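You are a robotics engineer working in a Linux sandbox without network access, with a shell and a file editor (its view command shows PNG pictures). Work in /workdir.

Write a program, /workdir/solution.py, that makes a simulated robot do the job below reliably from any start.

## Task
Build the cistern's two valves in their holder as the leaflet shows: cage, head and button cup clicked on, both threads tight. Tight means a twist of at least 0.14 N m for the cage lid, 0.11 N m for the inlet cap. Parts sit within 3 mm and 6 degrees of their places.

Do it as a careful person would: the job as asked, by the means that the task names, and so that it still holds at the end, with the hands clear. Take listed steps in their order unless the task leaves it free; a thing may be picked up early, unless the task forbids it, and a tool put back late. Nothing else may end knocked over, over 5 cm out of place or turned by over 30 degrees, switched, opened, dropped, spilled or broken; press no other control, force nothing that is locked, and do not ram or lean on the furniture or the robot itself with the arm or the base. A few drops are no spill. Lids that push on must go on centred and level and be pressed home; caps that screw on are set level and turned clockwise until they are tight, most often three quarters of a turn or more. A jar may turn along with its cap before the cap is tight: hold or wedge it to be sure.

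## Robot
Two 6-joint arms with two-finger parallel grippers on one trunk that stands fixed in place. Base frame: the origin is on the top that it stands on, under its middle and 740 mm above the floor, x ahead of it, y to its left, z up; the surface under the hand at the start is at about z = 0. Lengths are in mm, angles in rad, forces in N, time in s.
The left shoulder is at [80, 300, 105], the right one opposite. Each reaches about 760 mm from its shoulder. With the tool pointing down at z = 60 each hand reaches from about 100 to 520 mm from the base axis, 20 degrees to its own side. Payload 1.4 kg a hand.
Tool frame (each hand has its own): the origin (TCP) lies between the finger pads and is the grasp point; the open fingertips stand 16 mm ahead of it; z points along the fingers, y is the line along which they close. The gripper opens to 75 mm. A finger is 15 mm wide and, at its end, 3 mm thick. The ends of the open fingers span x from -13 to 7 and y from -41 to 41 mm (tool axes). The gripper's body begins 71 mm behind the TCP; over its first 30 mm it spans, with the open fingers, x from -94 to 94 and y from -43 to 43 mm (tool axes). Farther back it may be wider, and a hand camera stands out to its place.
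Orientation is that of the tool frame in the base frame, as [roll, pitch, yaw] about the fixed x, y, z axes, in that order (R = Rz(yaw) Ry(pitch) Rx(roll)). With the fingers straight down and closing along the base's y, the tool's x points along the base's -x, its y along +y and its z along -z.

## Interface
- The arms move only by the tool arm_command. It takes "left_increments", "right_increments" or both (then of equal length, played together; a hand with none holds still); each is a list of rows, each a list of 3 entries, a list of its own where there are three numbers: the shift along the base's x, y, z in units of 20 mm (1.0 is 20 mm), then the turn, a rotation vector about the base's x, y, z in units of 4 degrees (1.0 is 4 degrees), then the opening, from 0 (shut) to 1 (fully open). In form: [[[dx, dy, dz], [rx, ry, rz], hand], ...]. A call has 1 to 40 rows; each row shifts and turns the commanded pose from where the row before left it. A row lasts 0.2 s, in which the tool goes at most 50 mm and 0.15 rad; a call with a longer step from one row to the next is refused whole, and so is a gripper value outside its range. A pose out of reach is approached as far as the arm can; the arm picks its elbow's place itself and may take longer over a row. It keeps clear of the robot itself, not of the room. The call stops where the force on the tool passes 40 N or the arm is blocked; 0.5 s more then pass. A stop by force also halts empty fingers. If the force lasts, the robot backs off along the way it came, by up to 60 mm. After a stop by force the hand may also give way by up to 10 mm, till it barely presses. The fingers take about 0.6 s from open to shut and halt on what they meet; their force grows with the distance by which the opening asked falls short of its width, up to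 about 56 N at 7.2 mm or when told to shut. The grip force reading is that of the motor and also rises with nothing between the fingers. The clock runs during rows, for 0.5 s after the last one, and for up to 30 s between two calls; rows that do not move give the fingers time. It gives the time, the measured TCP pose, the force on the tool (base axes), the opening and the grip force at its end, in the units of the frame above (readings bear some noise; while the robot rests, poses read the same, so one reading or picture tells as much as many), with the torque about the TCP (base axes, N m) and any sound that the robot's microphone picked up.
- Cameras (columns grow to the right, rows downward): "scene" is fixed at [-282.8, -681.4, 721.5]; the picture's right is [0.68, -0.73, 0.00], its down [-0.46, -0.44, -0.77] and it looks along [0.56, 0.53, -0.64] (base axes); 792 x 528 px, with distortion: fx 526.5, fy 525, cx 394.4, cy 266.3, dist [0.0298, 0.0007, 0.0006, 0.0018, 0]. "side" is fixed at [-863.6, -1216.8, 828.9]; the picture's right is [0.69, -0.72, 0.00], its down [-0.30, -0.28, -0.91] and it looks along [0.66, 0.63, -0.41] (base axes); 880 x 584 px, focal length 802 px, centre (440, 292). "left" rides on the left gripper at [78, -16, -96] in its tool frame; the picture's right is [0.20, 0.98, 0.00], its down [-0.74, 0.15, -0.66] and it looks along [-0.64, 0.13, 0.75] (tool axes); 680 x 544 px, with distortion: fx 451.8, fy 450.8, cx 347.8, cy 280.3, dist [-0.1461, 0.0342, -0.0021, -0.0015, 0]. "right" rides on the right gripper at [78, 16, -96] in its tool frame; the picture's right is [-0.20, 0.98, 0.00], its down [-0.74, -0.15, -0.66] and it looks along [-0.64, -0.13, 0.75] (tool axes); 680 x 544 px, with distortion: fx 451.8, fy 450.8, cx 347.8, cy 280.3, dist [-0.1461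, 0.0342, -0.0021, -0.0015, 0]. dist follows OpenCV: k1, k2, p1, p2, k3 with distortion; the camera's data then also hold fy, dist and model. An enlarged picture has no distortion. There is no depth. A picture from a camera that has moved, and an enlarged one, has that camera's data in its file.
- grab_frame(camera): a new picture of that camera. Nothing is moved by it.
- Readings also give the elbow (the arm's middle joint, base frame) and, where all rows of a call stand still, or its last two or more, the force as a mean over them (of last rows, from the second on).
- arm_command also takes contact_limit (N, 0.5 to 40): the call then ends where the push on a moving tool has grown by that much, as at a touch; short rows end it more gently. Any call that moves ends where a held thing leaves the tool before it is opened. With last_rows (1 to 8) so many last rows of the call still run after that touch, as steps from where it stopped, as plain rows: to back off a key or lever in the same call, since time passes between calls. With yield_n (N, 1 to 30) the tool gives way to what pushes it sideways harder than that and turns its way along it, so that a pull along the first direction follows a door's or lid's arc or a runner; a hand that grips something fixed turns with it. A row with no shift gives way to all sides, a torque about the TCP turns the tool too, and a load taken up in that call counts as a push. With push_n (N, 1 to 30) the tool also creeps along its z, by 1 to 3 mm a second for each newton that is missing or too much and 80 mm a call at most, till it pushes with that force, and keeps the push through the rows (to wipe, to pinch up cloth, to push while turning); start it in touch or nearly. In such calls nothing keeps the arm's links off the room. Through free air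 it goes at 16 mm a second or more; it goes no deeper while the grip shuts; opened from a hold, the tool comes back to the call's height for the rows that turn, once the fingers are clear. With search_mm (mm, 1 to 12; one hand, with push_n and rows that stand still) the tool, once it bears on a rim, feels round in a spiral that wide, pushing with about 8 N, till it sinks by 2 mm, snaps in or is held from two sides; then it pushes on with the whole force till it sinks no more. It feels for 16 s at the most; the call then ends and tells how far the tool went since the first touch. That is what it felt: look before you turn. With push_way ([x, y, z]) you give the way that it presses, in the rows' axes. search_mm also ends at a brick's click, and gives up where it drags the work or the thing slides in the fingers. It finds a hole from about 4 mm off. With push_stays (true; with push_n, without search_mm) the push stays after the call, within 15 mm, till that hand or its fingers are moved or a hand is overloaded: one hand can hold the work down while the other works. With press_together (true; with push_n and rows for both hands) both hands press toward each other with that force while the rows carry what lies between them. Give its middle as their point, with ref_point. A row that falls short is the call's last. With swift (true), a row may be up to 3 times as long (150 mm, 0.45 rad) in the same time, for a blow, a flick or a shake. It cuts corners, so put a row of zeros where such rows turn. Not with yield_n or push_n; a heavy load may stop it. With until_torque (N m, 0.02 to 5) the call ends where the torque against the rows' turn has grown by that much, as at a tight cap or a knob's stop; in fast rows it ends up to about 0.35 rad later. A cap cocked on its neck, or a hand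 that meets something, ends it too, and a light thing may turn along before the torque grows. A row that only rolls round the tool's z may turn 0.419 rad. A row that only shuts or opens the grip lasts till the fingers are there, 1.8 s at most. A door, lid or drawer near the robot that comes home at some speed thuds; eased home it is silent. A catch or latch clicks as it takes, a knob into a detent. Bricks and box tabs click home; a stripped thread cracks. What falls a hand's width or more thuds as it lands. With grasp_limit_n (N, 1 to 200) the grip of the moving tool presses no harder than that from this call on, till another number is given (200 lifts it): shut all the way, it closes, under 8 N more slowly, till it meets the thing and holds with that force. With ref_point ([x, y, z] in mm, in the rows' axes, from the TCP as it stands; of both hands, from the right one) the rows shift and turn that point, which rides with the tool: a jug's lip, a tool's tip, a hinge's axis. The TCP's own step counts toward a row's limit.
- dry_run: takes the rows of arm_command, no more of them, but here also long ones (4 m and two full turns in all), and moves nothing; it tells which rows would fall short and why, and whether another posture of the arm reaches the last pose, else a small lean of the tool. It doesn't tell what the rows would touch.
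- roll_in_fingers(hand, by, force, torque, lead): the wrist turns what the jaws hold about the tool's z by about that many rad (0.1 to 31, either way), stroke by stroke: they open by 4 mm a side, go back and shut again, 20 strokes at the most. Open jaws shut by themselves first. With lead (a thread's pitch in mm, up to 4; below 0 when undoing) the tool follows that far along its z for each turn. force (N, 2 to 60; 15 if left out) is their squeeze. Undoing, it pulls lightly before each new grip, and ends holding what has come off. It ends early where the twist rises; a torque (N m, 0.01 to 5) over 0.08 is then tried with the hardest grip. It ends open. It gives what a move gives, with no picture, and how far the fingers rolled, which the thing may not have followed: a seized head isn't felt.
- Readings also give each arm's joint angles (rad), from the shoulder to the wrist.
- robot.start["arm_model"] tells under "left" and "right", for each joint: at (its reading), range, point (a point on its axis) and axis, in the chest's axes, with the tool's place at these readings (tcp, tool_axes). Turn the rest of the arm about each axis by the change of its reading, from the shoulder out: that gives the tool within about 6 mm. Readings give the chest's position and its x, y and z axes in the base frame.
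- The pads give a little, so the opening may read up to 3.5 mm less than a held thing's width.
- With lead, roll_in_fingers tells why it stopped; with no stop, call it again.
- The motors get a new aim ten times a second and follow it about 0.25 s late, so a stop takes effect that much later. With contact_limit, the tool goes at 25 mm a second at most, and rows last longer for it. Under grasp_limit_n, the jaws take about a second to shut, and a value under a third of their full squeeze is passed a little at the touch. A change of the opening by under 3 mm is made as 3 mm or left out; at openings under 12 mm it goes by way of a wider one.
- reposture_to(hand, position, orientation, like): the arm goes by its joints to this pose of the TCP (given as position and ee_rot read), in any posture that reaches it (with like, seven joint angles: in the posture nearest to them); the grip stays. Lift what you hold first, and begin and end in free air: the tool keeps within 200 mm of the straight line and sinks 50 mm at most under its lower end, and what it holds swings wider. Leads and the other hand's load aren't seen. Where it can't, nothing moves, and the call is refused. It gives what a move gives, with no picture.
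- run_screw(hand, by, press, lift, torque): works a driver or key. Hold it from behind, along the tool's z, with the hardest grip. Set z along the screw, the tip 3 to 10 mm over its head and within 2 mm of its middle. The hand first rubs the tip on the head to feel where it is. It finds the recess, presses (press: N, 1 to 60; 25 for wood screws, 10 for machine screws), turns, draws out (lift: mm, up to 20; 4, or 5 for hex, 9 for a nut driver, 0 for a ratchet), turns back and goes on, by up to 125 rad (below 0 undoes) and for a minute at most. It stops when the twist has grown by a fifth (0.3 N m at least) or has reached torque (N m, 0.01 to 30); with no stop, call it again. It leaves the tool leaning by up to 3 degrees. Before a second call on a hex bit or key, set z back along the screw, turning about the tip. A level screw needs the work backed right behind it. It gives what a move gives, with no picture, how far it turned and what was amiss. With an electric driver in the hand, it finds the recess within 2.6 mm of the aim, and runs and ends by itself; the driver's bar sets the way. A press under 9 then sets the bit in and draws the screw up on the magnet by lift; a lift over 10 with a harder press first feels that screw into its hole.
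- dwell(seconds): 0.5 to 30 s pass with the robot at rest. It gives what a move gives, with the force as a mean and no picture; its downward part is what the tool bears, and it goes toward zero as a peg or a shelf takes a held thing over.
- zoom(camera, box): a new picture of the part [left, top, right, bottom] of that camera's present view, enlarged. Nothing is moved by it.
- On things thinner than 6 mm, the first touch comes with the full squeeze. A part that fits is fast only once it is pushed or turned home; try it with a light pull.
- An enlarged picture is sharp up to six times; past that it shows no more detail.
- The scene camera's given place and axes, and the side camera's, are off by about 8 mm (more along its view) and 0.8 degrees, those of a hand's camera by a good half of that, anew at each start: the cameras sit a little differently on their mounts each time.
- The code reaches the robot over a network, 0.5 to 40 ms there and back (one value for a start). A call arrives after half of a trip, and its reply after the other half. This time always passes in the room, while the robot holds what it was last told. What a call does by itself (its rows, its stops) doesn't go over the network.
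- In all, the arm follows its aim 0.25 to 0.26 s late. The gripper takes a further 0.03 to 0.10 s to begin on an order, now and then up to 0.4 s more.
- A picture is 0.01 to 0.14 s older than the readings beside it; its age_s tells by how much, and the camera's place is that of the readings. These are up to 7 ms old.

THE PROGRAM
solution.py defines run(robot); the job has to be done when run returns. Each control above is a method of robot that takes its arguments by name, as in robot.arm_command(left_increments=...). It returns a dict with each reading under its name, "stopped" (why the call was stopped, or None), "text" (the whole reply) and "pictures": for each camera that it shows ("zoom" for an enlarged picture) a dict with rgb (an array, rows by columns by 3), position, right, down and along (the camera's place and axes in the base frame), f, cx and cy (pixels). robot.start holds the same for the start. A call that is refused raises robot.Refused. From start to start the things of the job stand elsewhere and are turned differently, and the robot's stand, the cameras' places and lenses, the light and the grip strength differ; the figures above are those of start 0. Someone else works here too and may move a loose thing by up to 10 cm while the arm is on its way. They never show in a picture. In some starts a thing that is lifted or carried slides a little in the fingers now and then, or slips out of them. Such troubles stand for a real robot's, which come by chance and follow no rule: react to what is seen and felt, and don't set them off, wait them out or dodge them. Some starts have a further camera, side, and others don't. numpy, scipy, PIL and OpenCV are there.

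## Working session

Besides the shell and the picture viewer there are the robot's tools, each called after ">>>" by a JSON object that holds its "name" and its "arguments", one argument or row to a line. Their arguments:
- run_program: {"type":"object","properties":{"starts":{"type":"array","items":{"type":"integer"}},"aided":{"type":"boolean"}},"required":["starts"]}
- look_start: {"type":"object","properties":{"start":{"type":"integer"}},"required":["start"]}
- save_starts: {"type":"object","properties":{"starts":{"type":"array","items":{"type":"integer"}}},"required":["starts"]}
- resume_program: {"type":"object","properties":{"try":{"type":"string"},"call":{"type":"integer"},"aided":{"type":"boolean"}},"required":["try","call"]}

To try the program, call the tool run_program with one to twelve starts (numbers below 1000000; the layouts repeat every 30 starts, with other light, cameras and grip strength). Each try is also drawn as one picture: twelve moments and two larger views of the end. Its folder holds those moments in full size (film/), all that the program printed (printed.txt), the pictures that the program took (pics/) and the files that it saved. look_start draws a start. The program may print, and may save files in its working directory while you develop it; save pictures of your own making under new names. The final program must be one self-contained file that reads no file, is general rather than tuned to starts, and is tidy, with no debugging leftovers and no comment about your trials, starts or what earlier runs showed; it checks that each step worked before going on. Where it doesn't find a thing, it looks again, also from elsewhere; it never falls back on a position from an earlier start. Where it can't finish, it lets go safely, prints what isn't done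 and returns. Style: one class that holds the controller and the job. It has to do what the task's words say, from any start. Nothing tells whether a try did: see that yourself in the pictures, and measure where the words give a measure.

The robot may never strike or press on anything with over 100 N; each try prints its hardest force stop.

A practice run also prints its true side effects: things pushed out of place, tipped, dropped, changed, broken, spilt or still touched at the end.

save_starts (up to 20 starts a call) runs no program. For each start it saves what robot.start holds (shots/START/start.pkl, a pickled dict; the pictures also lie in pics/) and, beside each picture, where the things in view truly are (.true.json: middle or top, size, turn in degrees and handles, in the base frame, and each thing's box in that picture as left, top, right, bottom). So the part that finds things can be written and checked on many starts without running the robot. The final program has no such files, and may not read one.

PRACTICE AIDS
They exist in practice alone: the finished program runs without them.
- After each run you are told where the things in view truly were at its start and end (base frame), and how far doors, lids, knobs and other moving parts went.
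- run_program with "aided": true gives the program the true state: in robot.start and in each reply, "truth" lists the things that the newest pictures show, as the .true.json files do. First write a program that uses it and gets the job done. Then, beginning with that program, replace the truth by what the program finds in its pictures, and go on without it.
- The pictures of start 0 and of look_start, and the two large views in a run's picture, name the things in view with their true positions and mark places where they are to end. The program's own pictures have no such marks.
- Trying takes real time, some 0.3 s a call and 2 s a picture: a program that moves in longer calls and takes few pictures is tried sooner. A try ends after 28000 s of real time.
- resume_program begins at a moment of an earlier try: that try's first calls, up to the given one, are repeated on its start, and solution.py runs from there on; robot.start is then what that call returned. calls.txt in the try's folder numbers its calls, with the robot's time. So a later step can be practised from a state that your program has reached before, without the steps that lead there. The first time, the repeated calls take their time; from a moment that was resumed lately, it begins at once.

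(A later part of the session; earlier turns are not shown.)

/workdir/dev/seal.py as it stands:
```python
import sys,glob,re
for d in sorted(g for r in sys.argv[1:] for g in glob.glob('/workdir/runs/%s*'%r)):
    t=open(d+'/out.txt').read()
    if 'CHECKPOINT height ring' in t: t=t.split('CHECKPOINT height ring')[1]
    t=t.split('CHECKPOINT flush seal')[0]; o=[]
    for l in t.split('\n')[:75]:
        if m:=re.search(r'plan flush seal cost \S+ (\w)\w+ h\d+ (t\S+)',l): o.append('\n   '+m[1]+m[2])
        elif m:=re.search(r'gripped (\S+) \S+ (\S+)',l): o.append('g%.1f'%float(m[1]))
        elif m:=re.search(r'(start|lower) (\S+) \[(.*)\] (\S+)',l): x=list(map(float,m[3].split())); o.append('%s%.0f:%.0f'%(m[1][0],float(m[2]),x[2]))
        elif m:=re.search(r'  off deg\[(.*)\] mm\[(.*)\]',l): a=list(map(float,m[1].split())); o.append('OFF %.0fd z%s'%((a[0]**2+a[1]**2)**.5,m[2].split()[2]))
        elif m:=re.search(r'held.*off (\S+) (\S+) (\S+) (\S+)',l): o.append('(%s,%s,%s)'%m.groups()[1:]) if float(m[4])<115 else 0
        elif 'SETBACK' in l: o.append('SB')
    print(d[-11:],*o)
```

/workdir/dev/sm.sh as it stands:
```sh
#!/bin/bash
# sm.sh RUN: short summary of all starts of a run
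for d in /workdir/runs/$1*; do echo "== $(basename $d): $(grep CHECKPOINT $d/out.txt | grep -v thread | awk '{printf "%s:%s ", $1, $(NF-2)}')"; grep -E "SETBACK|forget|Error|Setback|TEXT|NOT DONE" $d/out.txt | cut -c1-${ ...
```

```bash
cd /workdir; sed -i 's/grep -E "SETBACK|forget|Error|Setback|TEXT|NOT DONE" $d\/out.txt/grep -E "SETBACK|Error|Setback|TEXT|NOT DONE" $d\/out.txt | grep -v "heard: snap"/' dev/sm.sh; dev/sm.sh 051 150 10
```

```text
== 051_start11: 22:survey 59:gasket 84:gasket 177:riser 257:seat 287:ring 335:seal 383:tube 424:float 461:float 495:head 550:cage 616:diaphragm 717:cap 814:lid 851:cup 886:ring 910:stud 
96 TEXT stopped in row 4 (right hand): the held thing left the tool; the commanded pose is now the measured one
97 SETBACK inlet riser stopped in row 4 (right hand): the held thing left the tool; the commanded pose is now the measured one
552 SETBACK inlet diaphragm there is no free place to look from
554 SETBACK inlet diaphragm there is no free place to look from
== 051_start14: 22:survey 53:gasket 81:gasket 122:riser 175:seat 226:ring 269:seal 305:tube 339:float 374:float 412:head 484:cage 516:diaphragm 669:cap 773:lid 841:cup 866:ring 893:stud 
124 SETBACK valve seat it is no longer where it was
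126 SETBACK valve seat it does not look as expected
183 TEXT right hand out of reach, approached as far as the arm can: row 4 (row 4: the arm would meet the robot's body; short by 10.0 mm and 0.0 rad)
184 SETBACK height ring the arm cannot get there
528 TEXT heard: thud | stopped in row 11 (right hand): the held thing left the tool; the commanded pose is now the measured one
529 SETBACK inlet cap stopped in row 11 (right hand): the held thing left the tool; the commanded pose is now the measured one
== 051_start15: 76:survey 103:gasket 127:gasket 190:riser 241:seat 274:ring 323:seal 355:tube 382:float 417:float 452:head 526:cage 554:diaphragm 651:cap 755:lid 793:cup 822:ring 851:stud 
MISSING ['full flush ring'] leaflet
== 051_start17: 14:survey 62:gasket 95:gasket 149:riser 208:seat 238:ring 326:seal 408:tube 441:float 485:float 522:head 569:cage 598:diaphragm 697:cap 803:lid 863:cup 898:ring 932:stud 
20 SETBACK large gasket it is no longer where it was
25 SETBACK large gasket it does not look as expected
287 SETBACK flush seal it is not right down
339 TEXT right hand out of reach, approached as far as the arm can: row 6 (row 6: the arm would meet the robot's body; short by 10.0 mm and 0.0 rad)
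340 SETBACK lift tube the arm cannot get there
351 TEXT right hand out of reach, approached as far as the arm can: row 4 (row 4: the arm would meet the robot's body; short by 4.0 mm and 0.0 rad)
352 SETBACK lift tube the arm cannot get there
MISSING ['lift tube', 'valve cage', 'button cup'] leaflet
== 051_start18: 28:survey 64:gasket 96:gasket 165:riser 224:seat 269:ring 327:seal 366:tube 400:float 431:float 478:head 720:cage 753:diaphragm 866:cap 1000:lid 1038:cup 1065:ring 1097:stud 
96 SETBACK inlet riser no hand can take it
483 SETBACK valve cage it is no longer where it was
547 SETBACK valve cage it does not go on
569 SETBACK valve cage it is no longer where it was
574 SETBACK valve cage it is no longer where it was
577 SETBACK valve cage it is no longer where it was
605 SETBACK valve cage it is nowhere to be seen
633 SETBACK valve cage it is nowhere to be seen
== 051_start19: 67:survey 112:gasket 143:gasket 185:riser 243:seat 302:ring 350:seal 380:tube 421:float 451:float 485:head 540:cage 577:diaphragm 694:cap 795:lid 829:cup 857:ring 886:stud 
73 SETBACK large gasket it does not look as expected
249 SETBACK height ring it is no longer where it was
== 051_start24: 36:survey 74:gasket 108:gasket 243:riser 283:seat 315:ring 365:seal 395:tube 434:float 462:float 500:head 573:cage 604:diaphragm 702:cap 802:lid 845:cup 872:ring 899:stud 
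42 SETBACK large gasket it does not look as expected
500 SETBACK valve cage no hand can take it
== 051_start26: 28:survey 63:gasket 87:gasket 127:riser 168:seat 206:ring 253:seal 290:tube 324:float 359:float 396:head 450:cage 480:diaphragm 576:cap 672:lid 731:cup 757:ring 808:stud 
766 SETBACK half flush stud it cannot be set down with this hold
769 SETBACK half flush stud it cannot be set down with this hold
== 051_start27: 22:survey 51:gasket 117:gasket 201:riser 242:seat 276:ring 323:seal 352:tube 380:float 413:float 451:head 498:cage 529:diaphragm 625:cap 718:lid 746:cup 770:ring 797:stud 
122 SETBACK inlet riser it does not look as expected
194 TEXT stopped in row 3 (right hand): the arm was blocked; the commanded pose is now the measured one
== 051_start28: 50:survey 77:gasket 113:gasket 156:riser 206:seat 246:ring 295:seal 332:tube 370:float 414:float 474:head 546:cage 586:diaphragm 691:cap 823:lid 855:cup 878:ring 903:stud 
199 TEXT stopped in row 3 (right hand): the arm was blocked; the commanded pose is now the measured one
460 SETBACK inlet head it is not right down
700 TEXT left hand out of reach, approached as far as the arm can: row 4 (row 4: the arm would meet the robot's body; short by 9.0 mm and 0.0 rad)
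701 SETBACK cage lid the arm cannot get there
== 051_start29: 34:survey 59:gasket 90:gasket 130:riser 173:seat 201:ring 254:seal 287:tube 317:float 349:float 390:head 447:cage 477:diaphragm 580:cap 678:lid 717:cup 744:ring 774:stud 
395 SETBACK valve cage it is no longer where it was
== 051_start6: 28:survey 65:gasket 97:gasket 167:riser 240:seat 275:ring 385:seal 417:tube 454:float 487:float 528:head 634:cage 665:diaphragm 764:cap 862:lid 
283 TEXT right hand out of reach, approached as far as the arm can: row 4 (row 4: the arm would meet the robot's body; short by 9.0 mm and 0.0 rad)
284 SETBACK flush seal the arm cannot get there
344 TEXT stopped in row 2 (left hand): the force on the tool passed its limit at 40 N (the readings are from after the stop); the commanded pose is no
345 SETBACK flush seal stopped in row 2 (left hand): the force on the tool passed its limit at 40 N (the readings are from after the stop); the comman
349 SETBACK flush seal it is not right down
539 SETBACK valve cage it cannot be set down with this hold
542 SETBACK valve cage it cannot be set down with this hold
862 SETBACK button cup no hand can take it
890 SETBACK button cup it is nowhere to be seen
904 SETBACK button cup no hand can take it
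```

```bash
cd /workdir; ls runs | tail -3; cp dev/final.py dev/final_051.py; sed -n '/CHECKPOINT cage lid/,$p' runs/051_start6/out.txt | cut -c1-140 | head -30; python dev/seal.py 051 | cut -c1-330
```

```text
051_start28
051_start29
051_start6
862 CHECKPOINT cage lid t1094 c115
862 forget button cup True
862 SETBACK button cup no hand can take it
890 SETBACK button cup it is nowhere to be seen
904 forget button cup True
904 SETBACK button cup no hand can take it
912 forget button cup True
912 SETBACK button cup no hand can take it
916 forget button cup True
916 SETBACK button cup no hand can take it
926 forget button cup True
926 SETBACK button cup no hand can take it
928 forget button cup True
928 SETBACK button cup no hand can take it
930 forget button cup True
930 SETBACK button cup no hand can take it
938 forget button cup True
938 SETBACK button cup no hand can take it
966 SETBACK button cup it is nowhere to be seen
966 NOT DONE the button cup could not be built in
051_start11 
   rt45 g15.8 (-0.8,0.7,107.3) (-0.1,-0.0,98.8) l4:97 l8:96 l7:93 l9:92 l11:91 l15:87 l13:84 l15:73 l13:60 l15:43 l14:29 l14:14 l14:-1 OFF 0d z-0.3
051_start14 
   rt45 g13.7 (0.2,-0.6,104.4) (0.8,0.2,98.9) l4:99 l8:97 l7:94 l9:92 l11:92 l15:90 l14:86 l15:78 l14:65 l15:48 l14:35 l15:18 l14:5 l15:-2 OFF 1d z-0.1
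051_start15 
   rt45 g15.6 (-0.1,1.5,105.9) (-0.6,0.0,105.6) (-0.1,0.1,99.5) l4:97 l3:94 l4:92 l6:90 l10:84 l7:75 l8:61 l8:45 l8:31 l9:16 l9:0 OFF 1d z-0.2
051_start17 
   rt45 g14.0 (-0.2,1.6,106.7) (-0.3,-0.5,105.3) (-0.4,0.3,99.5) l4:97 l3:97 l7:92 l5:92 l9:91 l13:90 l12:90 l16:88 l20:85 l18:83 l21:80 l22:80 l26:79 l30:78 OFF 33d z95.9 SB 
   rt75 g18.2 (0.1,-0.1,96.8) l4:95 l8:93 l7:92 l11:90 l10:89 l14:88 l13:87 l17:78 l12:74 l18:55 l12:49 l16:32 l14:19 l15:2 l14:-3 OFF 1d z-0.2
051_start18 
   lt-30 g15.4 (-1.4,-1.8,105.6) (-1.9,-2.1,107.0) (-1.5,-1.5,105.6) (-1.6,-1.6,99.1) l4:97 l8:96 l12:91 l9:89 l13:86 l15:78 l14:65 l14:50 l14:35 l14:20 l14:5 l14:-3 OFF 1d z-0.3
051_start19 
   lt45 g16.8 (0.6,-0.8,106.7) (1.1,-1.1,99.1) l4:96 l3:96 l7:94 l6:93 l8:92 l12:89 l10:89 l14:86 l13:82 l15:70 l13:58 l14:41 l13:28 l14:11 l13:-1 OFF 1d z-0.2
051_start24 
   lt45 g16.9 (-0.6,-0.1,106.9) (-1.1,-0.9,99.4) l4:98 l8:95 l7:93 l9:92 l13:90 l12:89 l16:88 l15:82 l15:73 l15:59 l15:44 l16:29 l15:14 l15:-0 OFF 1d z-0.4
051_start26 
   rt45 g15.4 (-0.4,-0.1,105.9) (0.7,0.2,99.2) l4:97 l3:95 l5:93 l7:91 l8:84 l8:74 l9:58 l8:44 l9:29 l9:14 l9:-0 OFF 1d z0.1
051_start27 
   rt45 g15.5 (0.2,0.2,105.7) (-0.4,-0.8,99.3) l4:98 l8:96 l7:93 l8:91 l11:87 l12:80 l12:68 l12:53 l12:38 l12:24 l13:9 l13:-3 OFF 2d z0.3
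051_start28 
   lt45 g13.8 (0.3,1.3,105.9) (0.0,1.2,105.3) (0.2,1.3,105.4) (0.7,1.2,99.3) l4:98 l3:95 l5:93 l6:91 l8:82 l7:70 l8:53 l7:39 l8:23 l8:9 l8:-0 OFF 1d z0.4
051_start29 
   lt45 g14.8 (-0.8,-0.5,104.9) (-0.6,-0.4,99.9) l4:99 l8:96 l6:94 l9:93 l13:91 l12:90 l16:88 l15:85 l16:75 l15:62 l16:44 l15:33 l16:14 l14:4 l17:-3 OFF 1d z0.6
/051_start6 
   rt25 SB 
   rt35 g14.3 
   lt45 g13.1 (-0.1,-2.2,106.2) (-0.4,-0.9,106.6) (0.4,-0.9,100.3) l4:97 SB OFF 7d z99.4 SB 
   lt45 g17.2 (0.1,-0.1,99.7) l4:97 l8:94 l7:93 l11:92 l15:89 l13:87 l15:79 l14:68 l16:48 l13:42 l17:20 l12:14 l17:-4 OFF 1d z0.1
```

```bash
cd /workdir; wc -l src/*.py; ls dev runs | tail -120
```

```text
   334 src/1_base.py
   382 src/2_shapes.py
   209 src/3_more.py
   220 src/4_core.py
   527 src/5_see.py
   162 src/6_plan.py
   483 src/7_act.py
  2317 total
vis0.py

runs:
003_start1
004_start1
005_start1
006_start1
007_start1
008_start0
008_start2
008_start20
008_start21
008_start5
008_start6
009_start20
010_start0
011_start0
012_start0
013_start0
014_start0
015_start0
016_start0
017_start0
018_start0
019_start0
019_start1
020_start0
020_start1
021_start0
021_start1
021_start3
021_start4
022_start0
022_start1
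022_start3
022_start4
023_start1
024_start1
025_start1
026_start1
027_start1
028_start1
029_start1
030_start1
031_start1
032_start1
033_start1
034_start1
035_start1
036_start1
037_start1
038_start1
039_start1
040_start1
041_start0
041_start2
041_start3
041_start4
041_start5
041_start7
042_start4
043_start2
044_start0
044_start3
044_start4
044_start5
044_start7
044_start8
045_start0
045_start4
045_start5
045_start7
046_start0
046_start2
046_start3
046_start4
046_start5
046_start7
047_start0
048_start20
048_start21
048_start22
048_start23
048_start25
048_start5
048_start6
048_start9
049_start1
049_start10
049_start11
049_start12
049_start13
049_start14
049_start15
049_start16
049_start17
049_start18
049_start6
049_start8
050_start10
050_start14
050_start15
050_start17
050_start18
050_start22
050_start23
050_start5
050_start6
051_start11
051_start14
051_start15
051_start17
051_start18
051_start19
051_start24
051_start26
051_start27
051_start28
051_start29
051_start6
```

```bash
cd /workdir; cat src/6_plan.py
```

```text
    # ------------------------------------------------------------ choosing holds

    def place_of(self, name):
        """Where the part belongs, by what it goes on."""
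        step = STEPS[name]
        return self.known[step.on].pose @ shift(0, step.y, step.seat)

    def is_on(self, name, pose):
        """Is a part at that pose already on its rod or neck, so that it can only go on from there? The soft seal may
        be cocked there, and sticks as soon as it meets the rod."""
        step, off = STEPS[name], inverse(self.place_of(name)) @ pose
        aside, upright, depth = (10, .6, 0) if step.joint == 'tight' else (5, .992, 4)
        return (step.joint not in ('laid', 'peg') and norm(off[:2, 3]) < aside and off[2, 2] > upright
                and off[2, 3] < step.entry - step.seat - depth)

    def strain(self, hand, tools, opening, room, wanted=True, force=0):
        """How awkward each of the wanted tool poses is: infinite where it is out of reach or touches something."""
        q = true_joints(hand, tools, self.errors[hand])
        margin = joint_margin(q)
        if force:
            margin = np.minimum(margin, joint_margin(q + bend(hand, q, (0, 0, -force))) + .05)
        cost, ok = np.full(margin.shape, np.inf), (margin > .06) & wanted
        if ok.any():
            gap = self.gap(hand, q[ok], np.broadcast_to(opening, ok.shape)[ok], room, weighted=True)
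            cost[ok] = np.where(gap > .6, 4 * np.exp(-abs(gap) / 1.2) + 4 * np.exp(-margin[ok] / .15), np.inf)
            if force:
                cost[ok] += (np.maximum(stretch(hand, q[ok], force) - 110, 0) / 25) ** 2
            for shunned in self.shunned[hand]:
                cost[ok] += 5 * np.exp(-(travel_distance(q[ok], shunned) / 120) ** 2)
        return cost

    def taking(self, hand, name, pose):
        """The cost of each hold on the part at that pose, and the opening to come with."""
        kinds, room = grasps(name), pack(self.scenery(name) + solids_of(name, pose))
        tools = pose @ kinds.tools
        wide, narrow = (np.minimum(kinds.width + extra, FULL_OPENING) for extra in (24, 13))
        level = (abs(tools[..., 2, 1]) < .55) | (kinds.width < THIN)
        first = self.strain(hand, tools, wide, room, level)
        second = self.strain(hand, tools, narrow, room, level & (first > 1.2)) + .8
        return np.minimum(first, second) + 4 * tools[..., 2, 1] ** 2, np.where(first < second, wide, narrow)

    def placing(self, hand, name, rest, tools, width):
        """The cost of each hold for setting the part on its place or down at a rest, and how far above that the
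        fingers must let go of it."""
        step, place = STEPS[name], self.place_of(name) if rest is None else rest
        rise, joint = (step.entry - step.seat, step.joint) if rest is None else (10, 'laid')
        room, tools = pack(self.scenery(name) + solids_of(name, place)), place @ tools
        opening = np.minimum(width + RELEASE, FULL_OPENING)
        level = (abs(tools[..., 2, 1]) < .55) | (width < THIN)
        above = self.strain(hand, shift(0, 0, rise + ABOVE) @ tools, opening, room, level)
        cost, drops = np.full(above.shape, np.inf), np.zeros(above.shape)
        for drop in {'laid': (0, 2.5), 'slid': (0, 3, *range(10, int(rise) - 25, 10))}.get(joint, (0,)):
            extra = .4 * (drop > 0) + drop / 40
            this = extra + self.strain(hand, shift(0, 0, drop) @ tools, opening, room,
                                       np.isfinite(above) & (cost > extra + .5), 25 * (joint in ('tight', 'click')))
            drops[this < cost], cost = drop, np.minimum(cost, this)
        if joint == 'thread':
            cost += 2 - clockwise_room(np.isfinite(cost)) / 4
        return cost + above + 4 * tools[..., 2, 1] ** 2, drops

    def way_out(self, hand, tool, opening, room):
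        """The cost of the best short way from a tool pose to a clear one, and the poses at its bend and its end."""
        back, up = -tool[:3, 2], np.array([0, 0, 1])
        lengths = np.array([5, 11, 19, 29, 41, 55, 75, 100, 130])[:, None]
        ways = [*unit(np.array([back, back + up, up, back * (1, 1, .2)]))[:, None] * lengths,
                back * np.minimum(lengths, 29) + up * np.maximum(lengths - 29, 0)]
        tools = shift(np.array(ways)) @ tool
        cost = np.maximum.accumulate(self.strain(hand, tools, opening, room), 1)[:, 5:].ravel()
        ends = tools[:, 5:].reshape(-1, 4, 4)
        gap = self.gap(hand, true_joints(hand, ends, self.errors[hand]), np.full(len(ends), opening), room)
        cost += np.maximum(14 - gap, 0) / 2.5 + np.add.outer((0, .1, .3, .3, 1), (0, .7, 1.4, 2.1)).ravel()
        way, length = divmod(cost.argmin(), 4)
        return cost.min(), tools[way, [3, 5 + length]]

    def free_rests(self, name, pose):
        """Poses at clear spots of the table where a part taken at that pose can be put down to be taken anew: between
        the arms or, if it lies far out, nearer to the arm and pointing the same way."""
        spots = np.mgrid[130:640:20, -600:601:20, 0:1].reshape(3, -1).T.astype(float)
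        spots, room, balls = spots[self.on_table(spots)], pack(self.scenery(name)), part_spheres(name)[::3]
        base = min(ARM_BASE.values(), key=lambda base: norm(pose[:3, 3] - base))
        far = norm(pose[:3, 3] - base) > 620
        wanted = .3 * np.array(base[:2]) + .7 * pose[:2, 3] if far else (330, 0)
        states = [np.eye(4)] * (name != 'inlet riser') + [rests(name)['lying']] * int(pose[2, 2] < .7)
        if name in TOPPLE and pose[2, 2] < -.9:
            states.append(resting(name, TOPPLE[name]))
        found = []
        for state in states:
            tilted = state[2, 2] < 1
            poses = (shift(spots)[:, None] @ turn('z', SPINS[::3] if tilted else [0]) @ state).reshape(-1, 4, 4)
            middles = apply(poses, balls[:, :3])
            middles[..., 2] = np.maximum(middles[..., 2], 12)
            gap = sphere_gaps(middles, balls[:, 3], room, 70, table=False).min(1)
            cost = np.where(gap > 22, (70 - gap) / 15, np.inf) + norm(poses[:, :2, 3] - wanted) / 150
            cost += 4 * far * norm(poses[:, :3, 2] - pose[:3, 2]) + self.rng.uniform(0, self.boldness, len(cost))
            for _ in range(14 if tilted else 8):
                if np.isfinite(cost.min()):
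                    found.append(poses[cost.argmin()])
                    cost += 2 * np.exp(-(norm(poses[:, :3, 3] - found[-1][:3, 3]) / 110) ** 2)
                    cost += 2 * tilted * (norm(poses[:, :3, 2] - found[-1][:3, 2]) < .3)
        return found

    def plan(self, name):
        """The hand and hold to take a part with, and the rest to take it to if no hold serves both where it is and
        where it belongs."""
        kinds, pose = grasps(name), self.known[name].pose
        on = self.is_on(name, pose)
        if on:
            self.known[name].pose = self.known[name].prior = pose = unspun(pose, self.place_of(name))
        first, openings = map(np.array, zip(*(self.taking(hand, name, pose) for hand in HANDS)))
        first += kinds.cost[:, None] + self.rng.uniform(0, .01 + self.boldness, first.shape)
        last = np.array([self.placing(hand, name, None, kinds.tools, kinds.width)[0] for hand in HANDS])
        if name in PEGS:            # its spin is not known exactly, so the next ones should serve too
            last = np.clip(np.maximum(np.roll(last, 1, -1), np.roll(last, -1, -1)), last, last + 3)
        turns = np.min([np.roll(last, k, -1) for k in range(0, 1 if on else len(SPINS), 6 if name in PEGS else 1)], 0)
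        costs, stops = [first + turns], [None]
        if costs[0].min() > 5 and not on:
            stops += self.free_rests(name, pose)
            there = [np.array([self.taking(hand, name, rest)[0].min(1) for hand in HANDS]) for rest in stops[1:]]
            onward = [(cost + kinds.cost + last.min(2)).min() for cost in there]
            for cost, direct in zip(there, onward):
                further = min((cost + kinds.cost + other).min() + beyond for other, beyond in zip(there, onward))
                costs.append(first + cost[..., None] + min(direct, further + 4, 30) + 2.5)
        costs, best = np.array(costs), None
        room, lifted = pack(self.scenery()), pack(self.scenery(name))
        for index in np.argsort(costs, axis=None)[:120]:
            stop, side, kind, spin = index = np.unravel_index(index, costs.shape)
            if not np.isfinite(costs[index]) or best and costs[index] > best.cost - .3:
                break
            hand, hold, opening = HANDS[side], kinds.tools[kind, spin], openings[side, kind, spin]
            cost, (bend_at, standoff) = self.way_out(hand, pose @ hold, opening, room)
            cost += self.strain(hand, shift(0, 0, [12, 25, LIFT]) @ pose @ hold, kinds.width[kind, 0], lifted).max()
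            if costs[index] + cost / 2 < (best.cost if best else np.inf):
                if self.too_near_itself(hand, np.array([standoff, pose @ hold]), opening):
                    self.shunned[hand].append(true_joints(hand, pose @ hold, self.errors[hand]))
                    continue
                best = SimpleNamespace(cost=costs[index] + cost / 2, hand=hand, hold=hold, opening=opening,
                                       width=kinds.width[kind, 0], standoff=standoff, rest=stops[stop],
                                       bend=inverse(pose) @ bend_at)
        if not best:
            self.forget(name, mistrust=True)
            raise Setback('no hand can take it')
        return best

    def plan_release(self, rest):
        """The held part's pose when it is let go, with its best spin, and the tool's way out from there."""
        held, name = self.held, self.held.name
        place = self.place_of(name) if rest is None else rest
        spins = SPINS[::6] if name in PEGS and rest is None else SPINS
        if rest is not None and rest[2, 2] < .7:
            spins = spins + np.arctan2(held.grip[1, 0], held.grip[1, 1])
        tools = turn('z', spins) @ inverse(held.grip)
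        costs, drops = self.placing(held.hand, name, rest, tools, np.array(held.width))
        costs += travel_distance(true_joints(held.hand, place @ tools, self.errors[held.hand]), self.posture(held.hand)) / 1500
        room, opening, best = pack(self.scenery() + solids_of(name, place)), min(held.width + RELEASE, FULL_OPENING), None
        for i in np.argsort(costs)[:min(6, np.isfinite(costs).sum())]:
            cost, _ = self.way_out(held.hand, shift(0, 0, drops[i]) @ place @ tools[i], opening, room)
            if costs[i] + cost / 2 < (best[0] if best else np.inf):
                best = costs[i] + cost / 2, place @ turn('z', spins[i]), drops[i]
        if not best:
            raise Setback('it cannot be set down with this hold')
        return best[1:]
```

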